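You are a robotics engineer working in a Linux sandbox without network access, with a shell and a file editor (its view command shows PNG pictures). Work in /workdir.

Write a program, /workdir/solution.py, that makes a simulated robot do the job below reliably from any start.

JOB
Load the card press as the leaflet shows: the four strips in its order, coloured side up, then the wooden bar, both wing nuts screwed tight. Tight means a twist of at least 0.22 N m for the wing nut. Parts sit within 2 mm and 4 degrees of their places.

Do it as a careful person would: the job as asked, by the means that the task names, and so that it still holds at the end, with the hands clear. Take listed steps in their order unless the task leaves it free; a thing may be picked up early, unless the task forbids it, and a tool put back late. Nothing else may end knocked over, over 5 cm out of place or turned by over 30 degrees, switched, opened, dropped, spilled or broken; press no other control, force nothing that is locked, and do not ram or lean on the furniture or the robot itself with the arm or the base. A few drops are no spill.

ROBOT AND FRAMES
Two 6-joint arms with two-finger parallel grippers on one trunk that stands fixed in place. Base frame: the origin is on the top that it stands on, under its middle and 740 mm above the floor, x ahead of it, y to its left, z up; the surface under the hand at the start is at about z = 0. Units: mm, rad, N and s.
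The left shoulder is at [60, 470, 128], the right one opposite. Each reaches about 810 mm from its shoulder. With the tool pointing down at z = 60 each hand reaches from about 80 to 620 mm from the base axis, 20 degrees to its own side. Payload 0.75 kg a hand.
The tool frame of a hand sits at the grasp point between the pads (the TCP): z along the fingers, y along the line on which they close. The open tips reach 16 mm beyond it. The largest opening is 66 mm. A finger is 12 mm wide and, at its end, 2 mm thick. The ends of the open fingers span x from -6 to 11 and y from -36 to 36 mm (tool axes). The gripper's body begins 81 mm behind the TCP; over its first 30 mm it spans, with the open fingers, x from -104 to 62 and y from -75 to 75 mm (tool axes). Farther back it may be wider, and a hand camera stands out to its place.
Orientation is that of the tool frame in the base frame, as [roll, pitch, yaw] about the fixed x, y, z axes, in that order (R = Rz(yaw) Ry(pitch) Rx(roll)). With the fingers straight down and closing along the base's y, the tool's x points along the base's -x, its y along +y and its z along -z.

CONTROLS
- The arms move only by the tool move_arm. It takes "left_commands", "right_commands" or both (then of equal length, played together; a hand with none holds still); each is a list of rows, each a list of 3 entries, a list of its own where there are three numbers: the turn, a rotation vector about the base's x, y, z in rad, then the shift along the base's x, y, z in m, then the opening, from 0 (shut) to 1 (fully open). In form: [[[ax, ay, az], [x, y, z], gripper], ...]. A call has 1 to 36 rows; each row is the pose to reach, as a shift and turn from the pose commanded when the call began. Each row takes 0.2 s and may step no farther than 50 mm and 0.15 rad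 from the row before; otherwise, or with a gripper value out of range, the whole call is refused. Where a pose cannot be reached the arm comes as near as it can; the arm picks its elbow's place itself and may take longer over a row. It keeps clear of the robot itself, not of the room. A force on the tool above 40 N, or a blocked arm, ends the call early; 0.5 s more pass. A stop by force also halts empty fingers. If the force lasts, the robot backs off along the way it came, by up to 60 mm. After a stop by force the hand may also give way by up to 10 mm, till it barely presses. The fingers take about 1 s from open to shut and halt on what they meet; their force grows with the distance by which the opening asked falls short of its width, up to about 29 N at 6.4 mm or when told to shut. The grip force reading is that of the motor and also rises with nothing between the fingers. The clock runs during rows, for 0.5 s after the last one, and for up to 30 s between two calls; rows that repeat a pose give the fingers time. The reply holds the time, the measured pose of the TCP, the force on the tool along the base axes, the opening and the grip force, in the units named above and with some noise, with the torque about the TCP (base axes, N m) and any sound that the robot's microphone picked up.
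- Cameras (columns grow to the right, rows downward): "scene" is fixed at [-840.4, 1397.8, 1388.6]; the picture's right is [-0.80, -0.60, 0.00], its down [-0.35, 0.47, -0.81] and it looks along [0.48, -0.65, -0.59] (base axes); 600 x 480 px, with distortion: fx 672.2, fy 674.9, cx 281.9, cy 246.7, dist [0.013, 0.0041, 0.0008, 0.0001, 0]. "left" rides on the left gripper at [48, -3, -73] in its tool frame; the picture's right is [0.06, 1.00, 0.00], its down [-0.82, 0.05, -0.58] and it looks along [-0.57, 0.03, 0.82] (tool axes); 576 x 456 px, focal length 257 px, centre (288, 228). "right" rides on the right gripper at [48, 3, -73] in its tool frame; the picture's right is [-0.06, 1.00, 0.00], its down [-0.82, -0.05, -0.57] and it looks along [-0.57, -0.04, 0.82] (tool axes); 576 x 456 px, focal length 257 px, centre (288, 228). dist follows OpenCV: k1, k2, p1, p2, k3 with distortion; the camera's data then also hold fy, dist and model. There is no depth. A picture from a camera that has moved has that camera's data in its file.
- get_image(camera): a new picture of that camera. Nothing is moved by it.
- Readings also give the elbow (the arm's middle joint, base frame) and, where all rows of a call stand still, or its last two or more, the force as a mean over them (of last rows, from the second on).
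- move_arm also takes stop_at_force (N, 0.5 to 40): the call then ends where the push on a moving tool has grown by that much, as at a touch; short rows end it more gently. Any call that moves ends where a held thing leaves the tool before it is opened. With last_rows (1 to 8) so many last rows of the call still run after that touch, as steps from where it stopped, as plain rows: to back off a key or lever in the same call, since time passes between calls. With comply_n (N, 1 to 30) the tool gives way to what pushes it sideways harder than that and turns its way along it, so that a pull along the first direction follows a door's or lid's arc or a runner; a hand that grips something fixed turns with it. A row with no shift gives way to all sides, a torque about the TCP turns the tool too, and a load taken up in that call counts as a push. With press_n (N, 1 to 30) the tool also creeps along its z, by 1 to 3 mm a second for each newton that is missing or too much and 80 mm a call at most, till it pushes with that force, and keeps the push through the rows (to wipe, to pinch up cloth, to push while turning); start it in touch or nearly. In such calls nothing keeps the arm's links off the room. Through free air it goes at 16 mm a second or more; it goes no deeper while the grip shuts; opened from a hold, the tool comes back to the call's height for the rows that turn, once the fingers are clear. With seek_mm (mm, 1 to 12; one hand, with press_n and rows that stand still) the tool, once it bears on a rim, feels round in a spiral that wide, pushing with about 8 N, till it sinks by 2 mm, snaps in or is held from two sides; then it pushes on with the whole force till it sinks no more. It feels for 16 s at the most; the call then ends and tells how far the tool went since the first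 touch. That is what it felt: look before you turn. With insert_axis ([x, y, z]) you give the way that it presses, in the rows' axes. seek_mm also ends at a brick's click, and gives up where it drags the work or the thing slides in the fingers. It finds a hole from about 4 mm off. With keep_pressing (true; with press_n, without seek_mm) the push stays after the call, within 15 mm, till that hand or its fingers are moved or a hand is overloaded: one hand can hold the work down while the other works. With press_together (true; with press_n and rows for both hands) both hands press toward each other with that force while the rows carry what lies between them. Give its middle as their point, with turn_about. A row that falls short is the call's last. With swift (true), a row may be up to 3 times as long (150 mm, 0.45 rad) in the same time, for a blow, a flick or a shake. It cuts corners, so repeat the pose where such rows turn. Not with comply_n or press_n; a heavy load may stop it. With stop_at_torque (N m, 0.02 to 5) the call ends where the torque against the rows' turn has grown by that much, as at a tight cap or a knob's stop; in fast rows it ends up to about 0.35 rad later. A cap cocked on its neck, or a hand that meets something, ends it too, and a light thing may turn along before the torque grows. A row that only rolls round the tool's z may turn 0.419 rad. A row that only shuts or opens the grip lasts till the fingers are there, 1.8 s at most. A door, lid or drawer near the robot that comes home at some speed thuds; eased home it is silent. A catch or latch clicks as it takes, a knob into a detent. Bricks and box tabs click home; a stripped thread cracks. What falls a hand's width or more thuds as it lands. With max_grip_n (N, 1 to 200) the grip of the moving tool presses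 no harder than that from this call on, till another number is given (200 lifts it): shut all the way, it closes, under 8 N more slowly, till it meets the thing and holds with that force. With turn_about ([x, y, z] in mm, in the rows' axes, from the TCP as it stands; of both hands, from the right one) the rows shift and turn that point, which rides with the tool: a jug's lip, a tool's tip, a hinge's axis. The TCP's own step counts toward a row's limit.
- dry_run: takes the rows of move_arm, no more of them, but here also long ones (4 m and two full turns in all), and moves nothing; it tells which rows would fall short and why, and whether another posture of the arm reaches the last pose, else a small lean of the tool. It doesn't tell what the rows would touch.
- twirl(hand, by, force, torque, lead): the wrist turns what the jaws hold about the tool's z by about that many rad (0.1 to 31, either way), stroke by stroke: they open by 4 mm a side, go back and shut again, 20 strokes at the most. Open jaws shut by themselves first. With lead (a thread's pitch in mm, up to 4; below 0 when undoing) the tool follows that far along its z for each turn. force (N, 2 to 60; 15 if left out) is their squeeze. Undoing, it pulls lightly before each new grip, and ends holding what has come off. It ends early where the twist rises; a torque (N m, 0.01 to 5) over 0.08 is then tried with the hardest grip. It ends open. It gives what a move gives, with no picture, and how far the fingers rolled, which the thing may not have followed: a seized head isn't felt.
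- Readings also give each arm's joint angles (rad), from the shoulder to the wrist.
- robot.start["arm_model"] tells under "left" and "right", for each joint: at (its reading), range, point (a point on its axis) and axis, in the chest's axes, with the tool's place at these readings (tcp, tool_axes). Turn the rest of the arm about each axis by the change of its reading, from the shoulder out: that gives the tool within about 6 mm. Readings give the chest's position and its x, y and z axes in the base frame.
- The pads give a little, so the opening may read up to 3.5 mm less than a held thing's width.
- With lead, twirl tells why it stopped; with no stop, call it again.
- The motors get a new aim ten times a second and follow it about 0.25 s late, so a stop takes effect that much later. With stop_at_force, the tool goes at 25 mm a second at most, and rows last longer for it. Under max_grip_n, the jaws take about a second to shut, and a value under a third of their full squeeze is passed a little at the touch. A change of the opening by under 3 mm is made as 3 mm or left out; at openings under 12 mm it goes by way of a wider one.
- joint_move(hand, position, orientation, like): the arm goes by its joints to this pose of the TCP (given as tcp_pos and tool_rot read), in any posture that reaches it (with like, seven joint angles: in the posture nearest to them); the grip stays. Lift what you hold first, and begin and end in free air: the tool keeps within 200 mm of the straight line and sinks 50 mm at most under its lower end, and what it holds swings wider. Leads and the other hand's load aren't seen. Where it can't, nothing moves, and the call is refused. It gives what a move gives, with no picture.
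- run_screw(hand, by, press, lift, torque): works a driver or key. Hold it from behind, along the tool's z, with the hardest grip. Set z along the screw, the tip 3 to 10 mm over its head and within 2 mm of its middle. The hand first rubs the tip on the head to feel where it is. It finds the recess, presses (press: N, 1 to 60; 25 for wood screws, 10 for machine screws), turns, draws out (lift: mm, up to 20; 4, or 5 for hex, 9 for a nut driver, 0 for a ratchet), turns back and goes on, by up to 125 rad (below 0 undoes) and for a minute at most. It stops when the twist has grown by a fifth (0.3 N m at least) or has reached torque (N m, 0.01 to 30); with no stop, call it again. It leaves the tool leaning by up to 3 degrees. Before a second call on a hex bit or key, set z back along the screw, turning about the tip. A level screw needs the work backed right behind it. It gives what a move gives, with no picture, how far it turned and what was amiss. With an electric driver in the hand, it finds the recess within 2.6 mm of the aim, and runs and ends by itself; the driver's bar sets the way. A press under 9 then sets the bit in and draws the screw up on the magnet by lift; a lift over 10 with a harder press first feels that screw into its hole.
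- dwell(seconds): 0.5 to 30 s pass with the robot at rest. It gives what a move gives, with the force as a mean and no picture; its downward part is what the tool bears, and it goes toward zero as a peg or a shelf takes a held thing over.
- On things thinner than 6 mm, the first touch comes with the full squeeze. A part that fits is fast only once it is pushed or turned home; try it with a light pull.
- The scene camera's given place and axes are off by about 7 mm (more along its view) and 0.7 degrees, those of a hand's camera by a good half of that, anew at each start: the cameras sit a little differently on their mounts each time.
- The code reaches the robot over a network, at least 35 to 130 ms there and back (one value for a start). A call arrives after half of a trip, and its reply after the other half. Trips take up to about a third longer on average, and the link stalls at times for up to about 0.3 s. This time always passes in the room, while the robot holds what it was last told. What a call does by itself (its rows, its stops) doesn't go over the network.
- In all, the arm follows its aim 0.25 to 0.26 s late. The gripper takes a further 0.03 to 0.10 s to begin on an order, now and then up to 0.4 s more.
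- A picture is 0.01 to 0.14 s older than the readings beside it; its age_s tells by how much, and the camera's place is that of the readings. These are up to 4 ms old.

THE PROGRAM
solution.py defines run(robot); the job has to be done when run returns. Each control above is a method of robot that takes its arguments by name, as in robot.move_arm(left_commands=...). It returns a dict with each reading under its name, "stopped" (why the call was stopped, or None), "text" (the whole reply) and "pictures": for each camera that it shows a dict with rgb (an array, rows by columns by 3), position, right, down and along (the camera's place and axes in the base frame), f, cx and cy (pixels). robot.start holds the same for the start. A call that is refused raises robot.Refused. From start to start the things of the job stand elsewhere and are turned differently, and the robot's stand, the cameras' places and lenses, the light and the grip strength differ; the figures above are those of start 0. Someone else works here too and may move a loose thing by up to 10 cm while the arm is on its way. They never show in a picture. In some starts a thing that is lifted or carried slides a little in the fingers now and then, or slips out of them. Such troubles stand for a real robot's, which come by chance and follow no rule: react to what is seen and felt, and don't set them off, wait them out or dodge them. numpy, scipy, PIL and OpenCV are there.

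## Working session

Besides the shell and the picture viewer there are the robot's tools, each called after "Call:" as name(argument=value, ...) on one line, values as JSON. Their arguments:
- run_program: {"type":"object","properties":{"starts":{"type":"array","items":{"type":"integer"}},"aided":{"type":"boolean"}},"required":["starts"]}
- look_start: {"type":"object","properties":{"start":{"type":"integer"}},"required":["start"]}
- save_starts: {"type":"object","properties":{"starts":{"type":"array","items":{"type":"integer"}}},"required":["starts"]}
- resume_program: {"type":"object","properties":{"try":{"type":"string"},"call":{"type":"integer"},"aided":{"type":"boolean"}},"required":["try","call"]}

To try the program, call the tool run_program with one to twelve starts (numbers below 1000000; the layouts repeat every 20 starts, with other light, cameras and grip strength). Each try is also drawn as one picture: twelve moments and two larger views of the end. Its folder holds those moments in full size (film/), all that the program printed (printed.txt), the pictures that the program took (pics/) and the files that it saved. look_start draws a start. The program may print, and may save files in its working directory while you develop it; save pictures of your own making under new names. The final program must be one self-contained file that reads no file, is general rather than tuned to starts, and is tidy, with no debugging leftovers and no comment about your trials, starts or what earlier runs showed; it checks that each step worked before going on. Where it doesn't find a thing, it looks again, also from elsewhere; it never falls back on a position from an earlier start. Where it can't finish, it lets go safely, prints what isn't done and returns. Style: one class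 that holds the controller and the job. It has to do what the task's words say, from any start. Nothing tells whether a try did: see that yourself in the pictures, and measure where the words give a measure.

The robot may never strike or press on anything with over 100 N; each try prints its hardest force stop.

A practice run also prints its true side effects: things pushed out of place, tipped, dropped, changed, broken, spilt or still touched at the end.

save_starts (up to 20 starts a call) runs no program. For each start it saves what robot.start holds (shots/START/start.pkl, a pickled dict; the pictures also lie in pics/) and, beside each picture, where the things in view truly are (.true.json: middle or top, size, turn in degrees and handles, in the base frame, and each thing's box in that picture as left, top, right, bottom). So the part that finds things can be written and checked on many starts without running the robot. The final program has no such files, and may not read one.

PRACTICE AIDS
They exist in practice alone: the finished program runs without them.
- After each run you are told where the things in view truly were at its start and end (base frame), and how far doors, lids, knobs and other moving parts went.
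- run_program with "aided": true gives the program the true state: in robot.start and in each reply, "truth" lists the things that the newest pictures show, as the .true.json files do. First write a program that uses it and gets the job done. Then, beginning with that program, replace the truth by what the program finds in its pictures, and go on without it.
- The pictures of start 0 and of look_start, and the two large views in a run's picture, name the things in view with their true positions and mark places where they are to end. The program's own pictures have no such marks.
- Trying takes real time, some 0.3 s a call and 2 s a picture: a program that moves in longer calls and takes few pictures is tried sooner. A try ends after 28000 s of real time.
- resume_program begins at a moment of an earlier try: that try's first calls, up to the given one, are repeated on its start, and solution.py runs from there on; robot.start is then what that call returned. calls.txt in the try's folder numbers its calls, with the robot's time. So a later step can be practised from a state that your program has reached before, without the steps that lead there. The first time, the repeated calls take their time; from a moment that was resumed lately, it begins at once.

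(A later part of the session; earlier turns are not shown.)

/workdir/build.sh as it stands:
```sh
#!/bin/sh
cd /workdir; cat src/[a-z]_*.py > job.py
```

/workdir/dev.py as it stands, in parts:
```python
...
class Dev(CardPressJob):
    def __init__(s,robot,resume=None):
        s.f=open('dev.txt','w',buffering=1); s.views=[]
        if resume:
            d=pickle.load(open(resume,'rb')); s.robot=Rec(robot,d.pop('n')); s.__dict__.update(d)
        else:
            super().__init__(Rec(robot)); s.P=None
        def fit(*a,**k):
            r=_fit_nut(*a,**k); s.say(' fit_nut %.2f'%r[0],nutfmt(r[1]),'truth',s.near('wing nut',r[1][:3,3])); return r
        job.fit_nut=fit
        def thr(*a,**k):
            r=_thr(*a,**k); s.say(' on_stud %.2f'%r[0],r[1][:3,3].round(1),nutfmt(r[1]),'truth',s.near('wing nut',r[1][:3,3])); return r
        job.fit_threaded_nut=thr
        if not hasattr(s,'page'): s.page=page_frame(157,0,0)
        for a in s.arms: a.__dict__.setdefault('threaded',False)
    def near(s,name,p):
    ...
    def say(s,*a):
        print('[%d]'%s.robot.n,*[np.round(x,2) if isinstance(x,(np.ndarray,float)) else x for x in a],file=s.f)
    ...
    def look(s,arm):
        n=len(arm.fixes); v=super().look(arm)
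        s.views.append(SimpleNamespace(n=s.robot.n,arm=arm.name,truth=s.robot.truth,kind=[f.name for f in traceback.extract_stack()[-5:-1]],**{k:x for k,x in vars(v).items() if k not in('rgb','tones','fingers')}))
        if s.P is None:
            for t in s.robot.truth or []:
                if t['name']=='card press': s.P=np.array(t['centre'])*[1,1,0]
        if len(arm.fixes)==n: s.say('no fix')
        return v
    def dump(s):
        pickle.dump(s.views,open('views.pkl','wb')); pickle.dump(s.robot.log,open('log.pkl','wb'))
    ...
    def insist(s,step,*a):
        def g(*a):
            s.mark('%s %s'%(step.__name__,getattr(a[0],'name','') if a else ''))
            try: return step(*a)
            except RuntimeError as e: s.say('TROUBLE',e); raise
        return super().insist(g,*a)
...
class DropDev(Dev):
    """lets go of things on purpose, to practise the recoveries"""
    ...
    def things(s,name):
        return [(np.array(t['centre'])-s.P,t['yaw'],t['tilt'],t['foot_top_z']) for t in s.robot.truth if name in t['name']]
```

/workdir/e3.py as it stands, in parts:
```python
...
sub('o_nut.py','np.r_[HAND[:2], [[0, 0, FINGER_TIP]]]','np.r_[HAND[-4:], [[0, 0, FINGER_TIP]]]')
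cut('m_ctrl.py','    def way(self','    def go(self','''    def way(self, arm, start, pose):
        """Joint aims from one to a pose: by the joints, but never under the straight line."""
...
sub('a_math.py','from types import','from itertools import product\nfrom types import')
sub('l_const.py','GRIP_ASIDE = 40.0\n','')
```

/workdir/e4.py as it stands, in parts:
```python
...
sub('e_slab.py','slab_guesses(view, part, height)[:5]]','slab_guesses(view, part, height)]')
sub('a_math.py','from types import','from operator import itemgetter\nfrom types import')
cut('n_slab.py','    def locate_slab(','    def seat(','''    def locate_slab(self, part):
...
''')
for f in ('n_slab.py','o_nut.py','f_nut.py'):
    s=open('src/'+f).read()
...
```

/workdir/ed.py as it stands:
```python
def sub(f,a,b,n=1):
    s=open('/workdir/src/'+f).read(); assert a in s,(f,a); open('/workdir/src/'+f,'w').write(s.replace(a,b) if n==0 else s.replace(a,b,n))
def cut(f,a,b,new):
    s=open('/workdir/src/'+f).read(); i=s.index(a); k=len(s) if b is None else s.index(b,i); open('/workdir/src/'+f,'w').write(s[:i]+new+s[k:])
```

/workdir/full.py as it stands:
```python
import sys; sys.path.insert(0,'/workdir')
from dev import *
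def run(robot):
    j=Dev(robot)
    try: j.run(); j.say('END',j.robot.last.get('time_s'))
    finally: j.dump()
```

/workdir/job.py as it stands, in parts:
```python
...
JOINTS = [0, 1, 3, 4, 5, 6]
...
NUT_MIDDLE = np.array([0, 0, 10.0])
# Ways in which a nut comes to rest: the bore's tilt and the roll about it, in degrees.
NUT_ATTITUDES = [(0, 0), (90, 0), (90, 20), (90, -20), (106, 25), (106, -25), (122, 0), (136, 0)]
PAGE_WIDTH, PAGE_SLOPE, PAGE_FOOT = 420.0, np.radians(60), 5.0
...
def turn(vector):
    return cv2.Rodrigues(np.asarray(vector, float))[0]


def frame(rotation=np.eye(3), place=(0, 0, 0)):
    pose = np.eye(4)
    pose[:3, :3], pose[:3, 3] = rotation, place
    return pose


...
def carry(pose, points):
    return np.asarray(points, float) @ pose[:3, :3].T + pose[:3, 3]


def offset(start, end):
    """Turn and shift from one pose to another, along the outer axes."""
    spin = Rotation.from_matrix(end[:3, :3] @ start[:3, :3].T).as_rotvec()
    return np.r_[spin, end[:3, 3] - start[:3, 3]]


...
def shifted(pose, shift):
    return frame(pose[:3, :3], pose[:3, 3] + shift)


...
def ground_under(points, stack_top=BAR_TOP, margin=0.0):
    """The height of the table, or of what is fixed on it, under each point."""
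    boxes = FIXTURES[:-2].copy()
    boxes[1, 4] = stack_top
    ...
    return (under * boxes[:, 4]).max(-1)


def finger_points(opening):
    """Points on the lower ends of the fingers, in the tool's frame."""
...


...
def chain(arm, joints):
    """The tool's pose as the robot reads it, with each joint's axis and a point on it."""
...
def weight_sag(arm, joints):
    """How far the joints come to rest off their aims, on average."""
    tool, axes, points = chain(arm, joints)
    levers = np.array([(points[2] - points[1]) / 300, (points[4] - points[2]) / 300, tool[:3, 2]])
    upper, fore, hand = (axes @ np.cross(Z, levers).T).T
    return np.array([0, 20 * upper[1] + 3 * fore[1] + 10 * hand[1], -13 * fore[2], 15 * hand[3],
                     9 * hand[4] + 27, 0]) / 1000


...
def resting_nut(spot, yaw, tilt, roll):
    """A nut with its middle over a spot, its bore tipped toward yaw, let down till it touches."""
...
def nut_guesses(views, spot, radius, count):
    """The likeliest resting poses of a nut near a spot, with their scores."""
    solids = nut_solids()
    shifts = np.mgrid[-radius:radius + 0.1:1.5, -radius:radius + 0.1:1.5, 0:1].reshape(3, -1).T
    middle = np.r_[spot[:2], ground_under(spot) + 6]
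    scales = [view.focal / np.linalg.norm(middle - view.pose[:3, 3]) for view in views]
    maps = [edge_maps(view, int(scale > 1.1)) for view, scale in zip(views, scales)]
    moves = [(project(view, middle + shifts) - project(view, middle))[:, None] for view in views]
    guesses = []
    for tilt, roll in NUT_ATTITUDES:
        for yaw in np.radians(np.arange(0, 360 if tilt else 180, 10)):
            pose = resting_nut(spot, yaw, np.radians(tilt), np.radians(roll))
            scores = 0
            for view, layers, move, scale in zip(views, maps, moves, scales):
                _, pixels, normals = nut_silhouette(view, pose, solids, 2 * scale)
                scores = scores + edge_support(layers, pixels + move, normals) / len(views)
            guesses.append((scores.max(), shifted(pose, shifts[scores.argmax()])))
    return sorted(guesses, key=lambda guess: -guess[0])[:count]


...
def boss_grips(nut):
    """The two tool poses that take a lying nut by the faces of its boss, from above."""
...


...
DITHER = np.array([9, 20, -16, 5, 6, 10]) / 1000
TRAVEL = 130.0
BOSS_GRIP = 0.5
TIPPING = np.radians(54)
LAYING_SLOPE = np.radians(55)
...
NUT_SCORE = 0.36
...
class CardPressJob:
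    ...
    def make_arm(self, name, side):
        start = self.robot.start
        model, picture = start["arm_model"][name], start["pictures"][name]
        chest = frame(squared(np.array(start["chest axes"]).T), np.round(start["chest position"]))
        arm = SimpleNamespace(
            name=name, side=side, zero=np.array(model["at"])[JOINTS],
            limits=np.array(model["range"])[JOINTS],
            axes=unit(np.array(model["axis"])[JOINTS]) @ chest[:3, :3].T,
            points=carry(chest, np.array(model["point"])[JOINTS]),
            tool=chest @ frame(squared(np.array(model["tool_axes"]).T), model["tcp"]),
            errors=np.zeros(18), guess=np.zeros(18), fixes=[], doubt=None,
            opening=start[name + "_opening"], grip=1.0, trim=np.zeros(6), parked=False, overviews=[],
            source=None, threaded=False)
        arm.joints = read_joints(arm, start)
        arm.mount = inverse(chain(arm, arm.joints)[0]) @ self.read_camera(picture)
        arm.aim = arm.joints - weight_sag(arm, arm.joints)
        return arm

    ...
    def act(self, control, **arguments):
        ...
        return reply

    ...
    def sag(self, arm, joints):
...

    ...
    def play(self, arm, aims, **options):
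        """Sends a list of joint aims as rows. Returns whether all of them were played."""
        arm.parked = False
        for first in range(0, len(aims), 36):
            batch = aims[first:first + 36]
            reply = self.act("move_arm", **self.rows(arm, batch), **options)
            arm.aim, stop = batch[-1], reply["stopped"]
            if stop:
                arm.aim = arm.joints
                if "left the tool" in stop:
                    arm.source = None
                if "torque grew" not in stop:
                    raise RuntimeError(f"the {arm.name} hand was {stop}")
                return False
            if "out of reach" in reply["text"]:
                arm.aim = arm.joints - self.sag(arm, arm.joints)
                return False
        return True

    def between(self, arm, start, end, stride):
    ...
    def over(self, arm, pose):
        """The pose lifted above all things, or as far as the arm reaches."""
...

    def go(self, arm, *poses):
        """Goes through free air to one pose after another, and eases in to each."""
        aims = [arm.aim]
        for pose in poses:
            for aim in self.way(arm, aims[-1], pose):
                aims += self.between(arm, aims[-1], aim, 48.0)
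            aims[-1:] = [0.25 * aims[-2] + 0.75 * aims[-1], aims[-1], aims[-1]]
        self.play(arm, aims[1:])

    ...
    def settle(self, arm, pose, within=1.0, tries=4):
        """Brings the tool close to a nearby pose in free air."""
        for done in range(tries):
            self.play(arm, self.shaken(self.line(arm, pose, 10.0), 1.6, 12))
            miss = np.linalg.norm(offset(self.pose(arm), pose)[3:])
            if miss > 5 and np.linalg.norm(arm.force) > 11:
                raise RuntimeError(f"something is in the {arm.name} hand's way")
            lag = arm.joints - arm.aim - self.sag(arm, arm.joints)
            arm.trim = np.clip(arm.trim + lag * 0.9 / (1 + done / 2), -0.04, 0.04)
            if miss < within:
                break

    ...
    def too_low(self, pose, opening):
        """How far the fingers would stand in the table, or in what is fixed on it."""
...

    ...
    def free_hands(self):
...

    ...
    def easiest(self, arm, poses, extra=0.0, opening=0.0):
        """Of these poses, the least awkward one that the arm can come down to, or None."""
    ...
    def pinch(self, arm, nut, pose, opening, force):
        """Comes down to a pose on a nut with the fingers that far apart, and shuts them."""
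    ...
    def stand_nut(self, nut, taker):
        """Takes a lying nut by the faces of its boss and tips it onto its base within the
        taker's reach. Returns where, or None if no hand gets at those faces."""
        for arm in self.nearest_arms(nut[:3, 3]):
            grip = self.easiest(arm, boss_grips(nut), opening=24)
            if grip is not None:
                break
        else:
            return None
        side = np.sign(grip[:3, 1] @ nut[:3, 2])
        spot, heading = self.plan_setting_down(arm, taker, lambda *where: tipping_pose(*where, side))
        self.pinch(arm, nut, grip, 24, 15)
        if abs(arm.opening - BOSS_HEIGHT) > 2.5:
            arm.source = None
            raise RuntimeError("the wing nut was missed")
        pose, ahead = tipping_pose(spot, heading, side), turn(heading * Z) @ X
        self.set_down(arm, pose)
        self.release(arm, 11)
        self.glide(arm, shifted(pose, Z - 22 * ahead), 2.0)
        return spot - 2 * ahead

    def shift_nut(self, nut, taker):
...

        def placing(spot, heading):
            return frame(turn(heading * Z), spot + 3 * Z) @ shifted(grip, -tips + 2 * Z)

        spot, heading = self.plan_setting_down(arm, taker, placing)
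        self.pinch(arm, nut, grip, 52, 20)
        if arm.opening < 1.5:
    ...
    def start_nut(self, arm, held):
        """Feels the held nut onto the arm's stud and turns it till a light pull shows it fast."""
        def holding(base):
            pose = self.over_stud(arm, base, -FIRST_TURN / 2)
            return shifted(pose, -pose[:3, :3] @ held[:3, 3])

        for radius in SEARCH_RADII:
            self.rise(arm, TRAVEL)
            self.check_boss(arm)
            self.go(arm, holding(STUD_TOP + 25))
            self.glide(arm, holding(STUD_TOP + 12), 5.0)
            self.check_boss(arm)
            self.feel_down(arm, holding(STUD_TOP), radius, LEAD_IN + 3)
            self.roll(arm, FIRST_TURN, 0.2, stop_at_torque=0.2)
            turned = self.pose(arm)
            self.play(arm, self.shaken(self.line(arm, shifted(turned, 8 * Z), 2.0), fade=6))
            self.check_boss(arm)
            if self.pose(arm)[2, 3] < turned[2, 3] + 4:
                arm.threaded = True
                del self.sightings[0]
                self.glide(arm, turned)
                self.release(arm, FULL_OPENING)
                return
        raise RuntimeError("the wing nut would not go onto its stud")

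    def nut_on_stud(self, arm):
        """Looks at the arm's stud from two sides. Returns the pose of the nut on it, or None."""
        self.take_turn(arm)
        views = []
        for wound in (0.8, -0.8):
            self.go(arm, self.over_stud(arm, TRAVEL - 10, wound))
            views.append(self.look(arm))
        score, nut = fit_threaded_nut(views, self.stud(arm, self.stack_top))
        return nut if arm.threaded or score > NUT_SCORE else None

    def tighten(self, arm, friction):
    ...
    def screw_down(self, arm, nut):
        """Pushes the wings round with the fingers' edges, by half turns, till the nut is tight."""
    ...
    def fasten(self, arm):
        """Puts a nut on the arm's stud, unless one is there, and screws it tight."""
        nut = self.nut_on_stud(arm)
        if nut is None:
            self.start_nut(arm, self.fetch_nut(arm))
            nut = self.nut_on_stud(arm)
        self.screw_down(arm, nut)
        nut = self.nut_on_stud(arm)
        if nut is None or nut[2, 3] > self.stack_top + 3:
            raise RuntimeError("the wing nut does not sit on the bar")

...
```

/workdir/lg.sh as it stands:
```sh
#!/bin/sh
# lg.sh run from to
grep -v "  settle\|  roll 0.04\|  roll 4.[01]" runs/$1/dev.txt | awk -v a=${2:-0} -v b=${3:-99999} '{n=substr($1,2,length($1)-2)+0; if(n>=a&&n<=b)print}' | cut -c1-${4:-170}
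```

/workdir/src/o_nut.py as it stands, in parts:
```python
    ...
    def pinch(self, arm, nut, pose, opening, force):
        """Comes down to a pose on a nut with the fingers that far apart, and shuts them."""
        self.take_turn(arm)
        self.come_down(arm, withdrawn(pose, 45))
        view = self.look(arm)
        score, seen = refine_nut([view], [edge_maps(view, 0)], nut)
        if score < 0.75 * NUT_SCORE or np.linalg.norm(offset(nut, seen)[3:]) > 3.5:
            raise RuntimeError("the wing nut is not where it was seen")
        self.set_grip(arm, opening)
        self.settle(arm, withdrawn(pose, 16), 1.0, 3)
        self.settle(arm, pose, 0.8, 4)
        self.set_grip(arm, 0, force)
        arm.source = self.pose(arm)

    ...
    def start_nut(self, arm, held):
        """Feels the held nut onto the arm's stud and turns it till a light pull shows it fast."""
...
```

```bash
cd /workdir; cat > e7.py <<'E'
from ed import *
cut('a_math.py','    return np.array([0, 20 * upper[1]',None,'''    return np.array([0, 17 * upper[1] + 11 * fore[1] + 3.3 * hand[1], 9.6 * fore[2], 9 * hand[3],
                     4 * hand[4], 0]) / 1000
''')
sub('a_math.py','(122, 0), (136, 0)]','(122, 0), (136, 0), (180, 0)]')
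sub('f_nut.py','360 if tilt else 180','360 if tilt % 180 else 180')
sub('m_ctrl.py' if 'source=None, threaded=False' in open('src/m_ctrl.py').read() else 'l_const.py','source=None, threaded=False','adrift=True, source=None, threaded=False')
f='m_ctrl.py'
sub(f,'''                arm.aim = arm.joints
                if "left''','''                arm.aim, arm.adrift = arm.joints, True
                if "left''')
sub(f,'''                arm.aim = arm.joints - self.sag(arm, arm.joints)
                return False
        return True
''','''                arm.aim, arm.adrift = arm.joints - self.sag(arm, arm.joints), True
                return False
        return True

    def anchor(self, arm):
        """Commands the aim outright: rows count from the commanded pose, which a stop leaves in doubt."""
        tool, like = chain(arm, arm.aim)[0], np.zeros(7)
        like[JOINTS] = arm.aim
        with suppress(self.robot.Refused):
            self.act("joint_move", hand=arm.name, position=tool[:3, 3].tolist(), like=like.tolist(),
                     orientation=Rotation.from_matrix(tool[:3, :3]).as_euler("xyz").tolist())
            arm.adrift = False
''')
sub(f,'''eases in to each."""
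        aims = [arm.aim]
''','''eases in to each."""
        if arm.adrift:
            self.anchor(arm)
        arm.trim, aims = np.zeros(6), [arm.aim]
''')
sub(f,'''            if miss > 5 and np.linalg.norm(arm.force) > 11:
                raise RuntimeError(f"something is in the {arm.name} hand's way")
''','''            if np.linalg.norm(arm.force) > TOUCH:
                if miss > 5:
                    raise RuntimeError(f"something is in the {arm.name} hand's way")
                break
''')
sub(f,'"""Brings the tool close to a nearby pose in free air."""','"""Brings the tool close to a nearby pose, unless it touches something."""')
sub('l_const.py','TRAVEL = 130.0\n','TRAVEL = 130.0\nTOUCH = 6.0\n')
f='o_nut.py'
sub(f,'''            grip = self.easiest(arm, boss_grips(nut), opening=24)
''','''            grip = self.easiest(arm, boss_grips(nut), opening=20)
''')
sub(f,'''        self.pinch(arm, nut, grip, 24, 15)
''','''        self.pinch(arm, nut, shifted(grip, max(0, self.too_low(grip, 20) + 1.5) * Z), 20, 15)
''')
sub(f,'''        def placing(spot, heading):
            return frame(turn(heading * Z), spot + 3 * Z) @ shifted(grip, -tips + 2 * Z)
''','''        def placing(spot, heading):
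            # One that balances on its wings is set down askew, so that it lies over.
            askew = turn(0.25 * (nut[2, 2] < -0.9) * nut[:3, 0])
            return frame(turn(heading * Z) @ askew, spot + 3 * Z) @ shifted(grip, -tips + 2 * Z)
''')
sub(f,'shifted(turned, 8 * Z), 2.0)','shifted(turned, 10 * Z), 2.0)')
sub(f,'''                arm.threaded = True
                del''','''                del''')
sub(f,'''        return nut if arm.threaded or score > NUT_SCORE else None
''','''        arm.threaded = score > NUT_SCORE
        return nut if arm.threaded else None
''')
sub(f,'''            nut = self.nut_on_stud(arm)
        self.screw_down(arm, nut)
''','''            nut = self.nut_on_stud(arm)
        if nut is None:
            raise RuntimeError("the wing nut did not stay on its stud")
        self.screw_down(arm, nut)
''')
E
python3 e7.py; ./build.sh; python3 - <<'E'
from job import *
for t,r in NUT_ATTITUDES:
    n=resting_nut(np.array([-100.,0,0]),0.3,np.radians(t),np.radians(r))
    for g in boss_grips(n)[:1]:
        print(t,r,[round(float((ground_under(p,66,1.)-p[:,2]).max()),1) for o in (24,20,10) for p in [carry(g,finger_points(o))]])
E
sed -i "s/for a in s.arms: a.__dict__.setdefault('threaded',False)/for a in s.arms: a.__dict__.setdefault('threaded',False); a.__dict__.setdefault('adrift',True)/" dev.py; cp full.py solution.py
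```

```text
0 0 [27.5, 25.5, 20.5]
90 0 [-8.5, -8.5, -8.5]
90 20 [-6.8, -6.8, -6.8]
90 -20 [-6.8, -6.8, -6.8]
106 25 [-6.9, -7.4, -8.8]
106 -25 [-6.9, -7.4, -8.8]
122 0 [-2.4, -3.4, -6.1]
136 0 [-2.3, -3.8, -7.4]
180 0 [16.7, 14.7, 9.7]
```

Call:
run_program(starts=[37,45,41,39], aided=true)

```text
start 37: the program ran to its end; ended at 1145 s after 488 calls; force stops 0; side effects: none; picture: runs/035_start37/film.png
truly, at the start (base frame, mm): card strip middle [324.0, -145.0, 20.0], turned -90.0 degrees; card strip middle [414.0, 335.0, 20.0], turned -90.0 degrees; card strip middle [324.0, 335.0, 20.0], turned -90.0 degrees; card strip middle [414.0, -145.0, 20.0], turned -90.0 degrees; press bar middle [140.0, 250.0, 15.0], turned 180.0 degrees; wing nut middle [199.0, -163.0, 16.0], turned -84.0 degrees; wing nut middle [249.0, -250.0, 16.0], turned 45.0 degrees; card press middle [339.0, 95.0, 43.0], turned -90.0 degrees; press board middle [319.0, 95.0, 9.0], turned -90.0 degrees; leaflet middle [595.0, 96.0, 133.0], turned -91.0 degrees
truly, at the end (base frame, mm): card strip middle [338.0, 95.0, 37.0], turned -90.0 degrees; card strip middle [338.0, 96.0, 43.0], turned -90.0 degrees; card strip middle [339.0, 96.0, 46.0], turned -90.0 degrees; press bar middle [340.0, 96.0, 57.0], turned 90.0 degrees; wing nut middle [339.0, 16.0, 76.0], turned -10.0 degrees; wing nut middle [339.0, 176.0, 76.0], turned 153.0 degrees; card press middle [339.0, 96.0, 43.0], turned -90.0 degrees; press board middle [319.0, 95.0, 9.0], turned -90.0 degrees
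Done: red, white, blue, black, the bar and both wing nuts.

start 45: the program ran to its end; ended at 1258 s after 513 calls; force stops 0; side effects: none; picture: runs/035_start45/film.png
truly, at the start (base frame, mm): card strip middle [324.0, -245.0, 20.0], turned -90.0 degrees; card strip middle [414.0, 235.0, 20.0], turned -90.0 degrees; card strip middle [324.0, 235.0, 20.0], turned -90.0 degrees; card strip middle [414.0, -245.0, 20.0], turned -90.0 degrees; press bar middle [197.0, 255.0, 17.0], turned -80.0 degrees; wing nut middle [211.0, -8.0, 16.0], turned -87.0 degrees; wing nut middle [80.0, -279.0, 8.0], turned 130.0 degrees; card press middle [339.0, -5.0, 43.0], turned -90.0 degrees; press board middle [319.0, -5.0, 9.0], turned -90.0 degrees; leaflet middle [595.0, 5.0, 133.0], turned -90.0 degrees
truly, at the end (base frame, mm): card strip middle [340.0, -4.0, 37.0], turned -90.0 degrees; card strip middle [339.0, -4.0, 40.0], turned -90.0 degrees; card strip middle [339.0, -4.0, 43.0], turned -90.0 degrees; card strip middle [339.0, -5.0, 46.0], turned -90.0 degrees; press bar middle [340.0, -5.0, 57.0], turned -90.0 degrees; wing nut middle [339.0, 75.0, 76.0], turned 151.0 degrees; wing nut middle [339.0, -85.0, 76.0], turned 158.0 degrees
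Done: red, white, blue, black, the bar and both wing nuts.

start 41: the program ran to its end; ended at 1156 s after 489 calls; force stops 0; side effects: none; picture: runs/035_start41/film.png
truly, at the start (base frame, mm): card strip middle [374.0, -195.0, 20.0], turned -90.0 degrees; card strip middle [464.0, 285.0, 20.0], turned -90.0 degrees; card strip middle [374.0, 285.0, 20.0], turned -90.0 degrees; card strip middle [464.0, -195.0, 20.0], turned -90.0 degrees; press bar middle [232.0, 221.0, 17.0], turned 148.0 degrees; wing nut middle [225.0, -212.0, 14.0], turned 146.0 degrees; wing nut middle [225.0, -287.0, 12.0], turned 25.0 degrees; card press middle [389.0, 45.0, 43.0], turned -90.0 degrees; press board middle [369.0, 45.0, 9.0], turned -90.0 degrees; leaflet middle [636.0, 89.0, 133.0], turned -90.0 degrees
truly, at the end (base frame, mm): card strip middle [389.0, 46.0, 37.0], turned -90.0 degrees; card strip middle [389.0, 45.0, 40.0], turned -90.0 degrees; card strip middle [389.0, 45.0, 46.0], turned -90.0 degrees; press bar middle [390.0, 45.0, 57.0], turned 90.0 degrees; wing nut middle [389.0, -35.0, 76.0], turned 99.0 degrees; wing nut middle [389.0, 125.0, 76.0], turned -106.0 degrees
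Done: red, white, blue, black, the bar and both wing nuts.

start 39: the program ran to its end; ended at 1498 s after 668 calls; force stops 0; side effects: none; picture: runs/035_start39/film.png
truly, at the start (base frame, mm): card strip middle [324.0, -295.0, 20.0], turned -90.0 degrees; card strip middle [414.0, 185.0, 20.0], turned -90.0 degrees; card strip middle [324.0, 185.0, 20.0], turned -90.0 degrees; card strip middle [414.0, -295.0, 20.0], turned -90.0 degrees; press bar middle [141.0, 199.0, 15.0], turned -23.0 degrees; wing nut middle [240.0, -49.0, 16.0], turned 169.0 degrees; wing nut middle [192.0, -386.0, 16.0], turned -100.0 degrees; card press middle [339.0, -55.0, 43.0], turned -90.0 degrees; press board middle [319.0, -55.0, 9.0], turned -90.0 degrees; leaflet middle [593.0, -66.0, 133.0], turned -89.0 degrees
truly, at the end (base frame, mm): card strip middle [339.0, -54.0, 37.0], turned -90.0 degrees; card strip middle [339.0, -54.0, 43.0], turned -90.0 degrees; card strip middle [339.0, -54.0, 46.0], turned -90.0 degrees; press bar middle [339.0, -54.0, 57.0], turned -90.0 degrees; wing nut middle [339.0, -135.0, 76.0], turned -41.0 degrees; wing nut middle [339.0, 25.0, 76.0], turned 36.0 degrees
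Trying again: the blue strip lies askew in the fingers
Trying again: the left hand was stopped in row 1 (left hand): the held thing left the tool; the commanded pose is now the measured one
Trying again: the right hand was stopped in row 5 (right hand): the held thing left the tool; the commanded pose is now the measured one
Trying again: the right hand was stopped in row 5 (right hand): the held thing left the tool; the commanded pose is now the measured one
Trying again: the right hand was stopped in row 6 (right hand): the held thing left the tool; the commanded pose is now the measured one
Done: red, white, blue, black, the bar and both wing nuts.
```

```bash
cd /workdir; ls runs | tail -5; cmp full.py solution.py && echo same; grep -n "TROUBLE\|started\|on_stud\|not allowed\|no fix" runs/035_start39/dev.txt | cut -c1-200
```

```text
034_start46
035_start37
035_start39
035_start41
035_start45
same
33:[109] TROUBLE the blue strip lies askew in the fingers
79:[211]  on_stud 0.07 [  2.1 -79.6  73. ] [  1.7 -79.7  83. ] yaw -164 tilt 2 roll 84 span 10 truth [-96.   6.  16.] yaw 169 tilt 90 z [2.0, 29.0]
88:[253] TROUBLE the right hand was stopped in row 5 (right hand): the held thing left the tool; the commanded pose is now the measured one
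90:[261]  on_stud 0.08 [  2.5 -79.8  74.6] [  2.5 -80.9  84.5] yaw -92 tilt 6 roll -7 span 171 truth [-92.   2.  16.] yaw 169 tilt 90 z [2.0, 29.0]
112:[323] started [  0.95 -78.17  72.56] F [1.1 1.2 0.8]
114:[328]  on_stud 0.56 [ -0.2 -80.5  72.6] [ -0.2 -80.5  82.6] yaw -92 tilt 0 roll 75 span 73 truth [  0. -80.  83.] yaw 73 tilt 0 z [72.0, 93.0]
138:[391]  on_stud 0.56 [ -0.2 -80.1  66.3] [ -0.3 -80.1  76.3] yaw -161 tilt 1 roll 30 span 139 truth [  0. -80.  76.] yaw -41 tilt 0 z [66.0, 86.0]
140:[397]  on_stud 0.08 [ 1.4 77.4 72.3] [ 0.3 78.4 82.2] yaw 139 tilt 9 roll -56 span 173 truth [  0. -80.  76.] yaw -41 tilt 0 z [66.0, 86.0]
148:[415] TROUBLE the right hand was stopped in row 5 (right hand): the held thing left the tool; the commanded pose is now the measured one
150:[422]  on_stud 0.09 [ 1.2 77.4 72.8] [ 1.4 78.8 82.8] yaw 82 tilt 8 roll 9 span 1 truth [  0. -80.  76.] yaw -41 tilt 0 z [66.0, 86.0]
158:[444] TROUBLE the right hand was stopped in row 6 (right hand): the held thing left the tool; the commanded pose is now the measured one
160:[451]  on_stud 0.09 [ 2.2 77.4 70.9] [ 0.9 78.3 80.8] yaw 144 tilt 9 roll -52 span 2 truth [  0. -80.  76.] yaw -41 tilt 0 z [66.0, 86.0]
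194:[598] started [-0.94 79.27 71.36] F [ 1.5 -2.4 -0.4]
196:[603]  on_stud 0.55 [-0.4 80.8 73.4] [-0.5 80.7 83.4] yaw -124 tilt 0 roll 16 span 162 truth [ 0. 81. 83.] yaw 162 tilt 0 z [72.0, 93.0]
221:[666]  on_stud 0.53 [ 0.5 80.3 66. ] [ 0.4 80.4 76. ] yaw 151 tilt 0 roll -25 span 36 truth [ 0. 80. 76.] yaw 36 tilt 0 z [66.0, 86.0]
```

View /workdir/runs/035_start39/film.png

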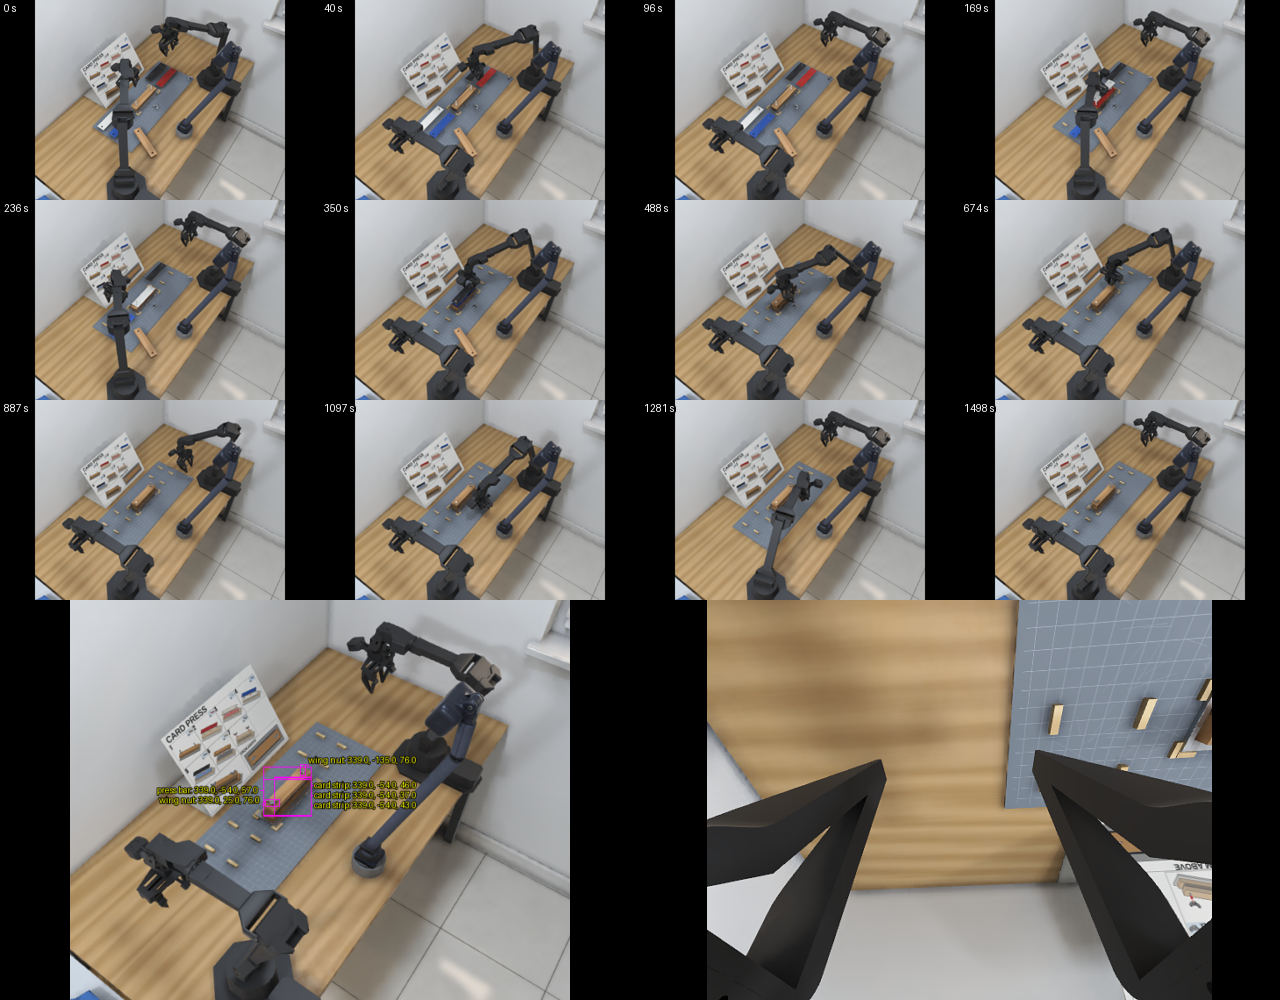

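```bash
cd /workdir; ./lg.sh 035_start39 211 325 190; echo ......; ./lg.sh 035_start39 397 600 190
```

```text
[211]  on_stud 0.07 [  2.1 -79.6  73. ] [  1.7 -79.7  83. ] yaw -164 tilt 2 roll 84 span 10 truth [-96.   6.  16.] yaw 169 tilt 90 z [2.0, 29.0]
[230] sightings ['1.25 [-96.   6.]', '1.18 [-147. -328.]', '0.33 [-304.   98.]', '0.32 [ -8. 133.]', '0.30 [  -8. -130.]']
[238]  fit_nut 0.73 [-96.5   5.8  16.4] yaw 78 tilt 88 roll 18 span 169 truth [-96.   6.  16.] yaw 169 tilt 90 z [2.0, 29.0]
[240] plan [-115.    0.    8.] 0.0 1.6s
[244]  recheck 0.84 [ 0.2  0.1 -0. ]
[252] pinch right miss [ 0.   0.5 -0.5] [ 0.1 -0.2  0.1] F [ 0.   0.5 -0.4] open 8.8 21.1 
[253] TEXT ['stopped in row 5 (right hand): the held thing left the tool; the commanded pose is now the measured one']
[253] TROUBLE the right hand was stopped in row 5 (right hand): the held thing left the tool; the commanded pose is now the measured one
[255] mark fasten right t= 527.7
[261]  on_stud 0.08 [  2.5 -79.8  74.6] [  2.5 -80.9  84.5] yaw -92 tilt 6 roll -7 span 171 truth [-92.   2.  16.] yaw 169 tilt 90 z [2.0, 29.0]
[270]  fit_nut 0.73 [-92.2   1.7  16.5] yaw 78 tilt 87 roll 18 span 169 truth [-92.   2.  16.] yaw 169 tilt 90 z [2.0, 29.0]
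[272] plan [-115.  -70.    8.] 105.0 1.5s
[276]  recheck 0.67 [-0.1 -0.  -0. ]
[284] pinch right miss [-0.1  0.3  0.1] [ 0.  -0.2  0.1] F [0.6 0.3 0.7] open 8.6 20.8 
[289] set_down miss [1.3 0.5 1.2] [ 0.1 -0.2 -0.1] F [ 0.7 -0.6  1.8] open 8.6 20.4 
[300]  fit_nut 0.53 [-115.1  -69.3   18. ] yaw -53 tilt 0 roll -33 span -176 truth [-115.  -69.   18.] yaw -177 tilt 0 z [8.0, 28.0]
[305]  recheck 0.70 [ 1.6 -0.3  2. ]
[313] pinch right miss [ 0.4  0.4 -0.3] [ 0.2 -0.1  0. ] F [-0.6 -0.7 -0.3] open 14.9 29.5 
[313]   boss 14.9 at [-114.7  -68.9   25.3] F [-0.6 -0.7 -0.3]
[313] mark start_nut t= 646.0
[314]   boss 14.9 at [-115.5  -70.6  123.2] F [ 0.2  0.1 -1.9]
[316]   boss 14.7 at [ -1.5 -77.6 113.1] F [0.5 0.6 0.5]
[319]  feel 1.4 miss [ 0.6  0.3 -3.7] [ 0.5 -0.3 -0. ] F [-0.5 -0.8  2.3] open 14.3 29.7 
[320]   roll 4.80 wound 2.40 T [-0.05  0.    0.08] F [-0.5 -1.2 -0.2] at [ -0.3 -79.6  89.6] 13.9
[321]   boss 13.9 at [ -0.8 -79.6  91.1] F [  1.4   3.  -12.8]
[323] started [  0.95 -78.17  72.56] F [1.1 1.2 0.8]
[323] mark screw t= 680.3
......
[397]  on_stud 0.08 [ 1.4 77.4 72.3] [ 0.3 78.4 82.2] yaw 139 tilt 9 roll -56 span 173 truth [  0. -80.  76.] yaw -41 tilt 0 z [66.0, 86.0]
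[405]  fit_nut 0.79 [-146.9 -328.    16.1] yaw 169 tilt 90 roll 19 span -101 truth [-147. -328.   16.] yaw -101 tilt 90 z [2.0, 29.0]
[407] plan [-140.  245.    8.] 120.0 2.7s
[410]  recheck 0.83 [-0.1 -0.1 -0. ]
[414] pinch right miss [ 0.4  0.1 -0.1] [-0.  -0.1 -0.1] F [-0.3 -0.8 -0.6] open 8.8 16.0 
[415] TEXT ['stopped in row 5 (right hand): the held thing left the tool; the commanded pose is now the measured one']
[415] TROUBLE the right hand was stopped in row 5 (right hand): the held thing left the tool; the commanded pose is now the measured one
[416] mark fasten left t= 912.0
[422]  on_stud 0.09 [ 1.2 77.4 72.8] [ 1.4 78.8 82.8] yaw 82 tilt 8 roll 9 span 1 truth [  0. -80.  76.] yaw -41 tilt 0 z [66.0, 86.0]
[431]  fit_nut 0.65 [-151.6 -331.6   14.7] yaw 167 tilt 117 roll 1 span -103 truth [-151. -332.   14.] yaw -103 tilt 120 z [2.0, 26.0]
[433] plan [-140.    0.    8.] 0.0 3.1s
[436]  recheck 0.70 [-0.1 -0.   0.1]
[442] pinch right miss [-0.1 -0.3  0.2] [-0.1  0.   0.1] F [ 0.6 -0.7  0.3] open 8.8 18.2 
[444] TEXT ['heard: thud', 'stopped in row 6 (right hand): the held thing left the tool; the commanded pose is now the measured one']
[444] TROUBLE the right hand was stopped in row 6 (right hand): the held thing left the tool; the commanded pose is now the measured one
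[445] mark fasten left t= 968.9
[451]  on_stud 0.09 [ 2.2 77.4 70.9] [ 0.9 78.3 80.8] yaw 144 tilt 9 roll -52 span 2 truth [  0. -80.  76.] yaw -41 tilt 0 z [66.0, 86.0]
[461]  fit_nut 0.17 [-149.9 -339.5   15.8] yaw 107 tilt 98 roll -16 span -161 truth [-121. -292.   14.] yaw 139 tilt 120 z [2.0, 26.0]
[479] sightings ['0.97 [-121. -292.]', '0.51 [ -10. -128.]', '0.46 [-295. -536.]', '0.29 [-13. 132.]']
[487]  fit_nut 0.70 [-121.4 -292.8   14.7] yaw -131 tilt 117 roll -0 span -41 truth [-121. -292.   14.] yaw 139 tilt 120 z [2.0, 26.0]
[489] plan [-140.    0.    8.] 120.0 3.3s
[492]  recheck 0.66 [ 0.1 -0.2 -0. ]
[497] pinch right miss [ 0.  -0.8 -0.2] [-0.2  0.  -0. ] F [ 1.1 -0.2 -0.1] open 9.2 19.2 
[505] set_down miss [ 0.5  1.3 -2.5] [ 0.4 -0.1 -0. ] F [-0.4  0.3  0.4] open 9.0 18.2 
[516]  fit_nut 0.26 [-132.8   -7.3   17.7] yaw 22 tilt 178 roll 19 span 93 truth [-124.   -9.   16.] yaw -106 tilt 90 z [2.0, 29.0]
[534] sightings ['1.27 [-124.   -9.]', '0.47 [ -10. -128.]', '0.45 [-297. -539.]', '0.32 [-21. 132.]', '0.32 [-304.   10.]', '0.31 [-308.   94.]']
[542]  fit_nut 0.77 [-124.1   -9.    16.3] yaw -16 tilt 89 roll 17 span 74 truth [-124.   -9.   16.] yaw -106 tilt 90 z [2.0, 29.0]
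[544] plan [-140.    0.    8.] 315.0 2.9s
[548]  recheck 0.82 [ 0.   0.2 -0.1]
[556] pinch right miss [-0.3  0.5  0.8] [0.3 0.  0.1] F [0.3 0.4 0.7] open 8.8 14.6 
[563] set_down miss [-0.   0.5  0.6] [ 0.2  0.1 -0.1] F [0.  0.1 0.2] open 8.8 14.6 
[574]  fit_nut 0.68 [-142.8   -1.1   18.1] yaw 76 tilt 1 roll 61 span -133 truth [-143.   -1.   18.] yaw -133 tilt 0 z [8.0, 28.0]
[579]  recheck 0.69 [-1.2 -0.9  1.9]
[588] pinch left miss [ 0.   0.4 -0.7] [ 0.2 -0.2 -0.2] F [-0.6  0.9 -0.2] open 14.9 30.5 
[588]   boss 14.9 at [-142.8   -0.7   24.9] F [-0.6  0.9 -0.2]
[588] mark start_nut t= 1279.6
[589]   boss 14.9 at [-142.5   -0.4  120.1] F [-0.2  0.4 -2.2]
[591]   boss 14.9 at [  1.1  76.  103.9] F [ 2.9 -4.5  0.5]
[594]  feel 1.4 miss [-0.6  0.3 -3.7] [-0.3 -0.   0.1] F [-0.5 -0.6  2.4] open 14.9 29.7 
[595]   roll 4.80 wound 2.39 T [0.14 0.   0.02] F [-0.4  0.  -2.9] at [-0.4 80.2 89. ] 14.9
[596]   boss 14.9 at [-0.9 80.5 89.3] F [  0.7  -1.8 -11.8]
[598] started [-0.94 79.27 71.36] F [ 1.5 -2.4 -0.4]
[598] mark screw t= 1314.5
```

```bash
cd /workdir; cat d3.py; cat d2.py; grep -h "mark fasten right" runs/035_start{37,45,41}/dev.txt; grep -h recheck runs/03[35]*/dev.txt | awk '{print $3,$4,$5,$6,$7,$8}' | sort -n | head -30
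```

```text
import sys,os; sys.path.insert(0,'/workdir')
from dev import *
STATE={32:'030_start32/state_146',33:'030_start33/state_148'}
def run(robot):
    k=int(os.getcwd().split('start')[-1])
    j=Dev(robot,'/workdir/runs/%s.pkl'%STATE[k])
    try:
        j.free_hands()
        j.insist(j.load_slab,SimpleNamespace(name='white',colour='white',size=STRIP,squeeze=9,sought=True))
        j.say('ALL STACKED')
    except RuntimeError as e: j.say('GAVE UP',e)
    finally: j.dump()
import sys; sys.path.insert(0,'/workdir')
from dev import *
def run(robot):
    j=DropDev(robot); j.dice=rng=np.random.default_rng(int(abs(robot.start['left_tcp_pos'][0]*10)))
    try:
        j.measure_press([v for a in j.arms for v in j.survey(a)]); order=j.read_leaflet()
        for colour,size,sq in [(c,STRIP,9) for c in order]+[('wood',BAR,25)]:
            j.drop=rng.uniform(0.15,1.0) if colour!='wood' else rng.choice([-1,rng.uniform(.55,1)])
            j.insist(j.load_slab,SimpleNamespace(name=colour,colour=colour,size=size,squeeze=sq,sought=False))
        j.say('ALL STACKED')
    except RuntimeError as e: j.say('GAVE UP',e)
    finally: j.dump()
[190] mark fasten right t= None
[189] mark fasten right t= None
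[184] mark fasten right t= None
0.47 [-0.3 0.4 0.1]  
0.48 [-0.1 -0.8 -0. ] 
0.48 [-0.4 0.1 0.1]  
0.48 [-1.9 -1.7 0.5]  
0.51 [-0.8 0.2 0.3]  
0.53 [-0.3 -0.3 0.1]  
0.53 [-0.3 -0.9 0. ] 
0.54 [-0.3 -1.2 0. ] 
0.54 [-1. -1.6 1.2]  
0.55 [-0. -0.9 0. ] 
0.55 [-0.2 -0.1 -0. ] 
0.55 [-0.2 -0.8 0.1]  
0.56 [-0.2 -0.5 0.1]  
0.66 [ 0.1 -0.2 -0. ]
0.66 [ 0.1 -0.2 -0.2] 
0.66 [-0.1 2.3 1.4]  
0.67 [ 0.1 -0. 0. ]
0.67 [-0.1 -0. -0. ] 
0.67 [-0.3 -0. 0. ] 
0.68 [ 1.4 -0.6 0.8] 
0.68 [-0.1 0.1 -0.9]  
0.69 [-0.1 -0.3 0.5]  
0.69 [-1.2 -0.9 1.9]  
0.70 [ 0.7 -0.7 1.1] 
0.70 [ 0.9 -1.2 1.1] 
0.70 [ 1.6 -0.3 2. ]
0.70 [-0.1 -0. 0.1]  
0.71 [ 0.6 -1.6 2.1] 
0.71 [ 1.1 -0.6 1.5] 
0.71 [ 1.1 -1. 1.6] 
```

```bash
cd /workdir; python3 - <<'E'
from ed import *
sub('o_nut.py','np.linalg.norm(offset(nut, seen)[3:]) > 3.5','np.linalg.norm(carry(nut, NUT_MIDDLE) - carry(seen, NUT_MIDDLE)) > 3.5')
E
./build.sh; cat > d5.py <<'E'
import sys,os; sys.path.insert(0,'/workdir')
from dev import *
STATE={37:'035_start37/state_190',45:'035_start45/state_189',41:'035_start41/state_184'}
def run(robot):
    k=int(os.getcwd().split('start')[-1]); seed=int(os.path.basename(os.getcwd())[:3])
    j=DropDev(robot,'/workdir/runs/%s.pkl'%STATE[k]); j.dice=rng=np.random.default_rng(seed)
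    try:
        for n in range(7):
            arm=j.arms[(n+1)%2]
            held=j.insist(j.fetch_nut,arm)
            j.drop=rng.uniform(0.45,1.0)
            try: j.start_nut(arm,held)
            except RuntimeError as e: j.say('LOST',e)
            j.free_hands(); j.look(arm); j.say('NUTS',j.things('wing nut'))
        j.insist(j.fetch_nut,arm)
        j.say('ALL FETCHED')
    except RuntimeError as e: j.say('GAVE UP',e)
    finally: j.dump()
E
cp d5.py solution.py
```

```text
(no output)
```

Call:
resume_program(try="035_start37", call=190, aided=true)

```text
start 37: the program ran to its end; ended at 1943 s after 712 calls; force stops 0; side effects: press nut1 is still touched; picture: runs/036_start37/film.png
truly, at the start (base frame, mm): card strip middle [324.0, -145.0, 20.0], turned -90.0 degrees; card strip middle [414.0, 335.0, 20.0], turned -90.0 degrees; card strip middle [324.0, 335.0, 20.0], turned -90.0 degrees; card strip middle [414.0, -145.0, 20.0], turned -90.0 degrees; press bar middle [140.0, 250.0, 15.0], turned 180.0 degrees; wing nut middle [199.0, -163.0, 16.0], turned -84.0 degrees; wing nut middle [249.0, -250.0, 16.0], turned 45.0 degrees; card press middle [339.0, 95.0, 43.0], turned -90.0 degrees; press board middle [319.0, 95.0, 9.0], turned -90.0 degrees; leaflet middle [595.0, 96.0, 133.0], turned -91.0 degrees
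truly, at the end (base frame, mm): card strip middle [338.0, 94.0, 37.0], turned -90.0 degrees; card strip middle [339.0, 94.0, 40.0], turned -90.0 degrees; card strip middle [338.0, 95.0, 43.0], turned -90.0 degrees; card strip middle [339.0, 95.0, 46.0], turned -90.0 degrees; press bar middle [340.0, 95.0, 57.0], turned 90.0 degrees; wing nut middle [329.0, 40.0, 76.0], turned 90.0 degrees; wing nut middle [225.0, 26.0, 18.0], turned -99.0 degrees; press board middle [319.0, 95.0, 9.0], turned -90.0 degrees; card press middle [339.0, 95.0, 43.0], turned -90.0 degrees; leaflet middle [595.0, 96.0, 133.0], turned -91.0 degrees
```

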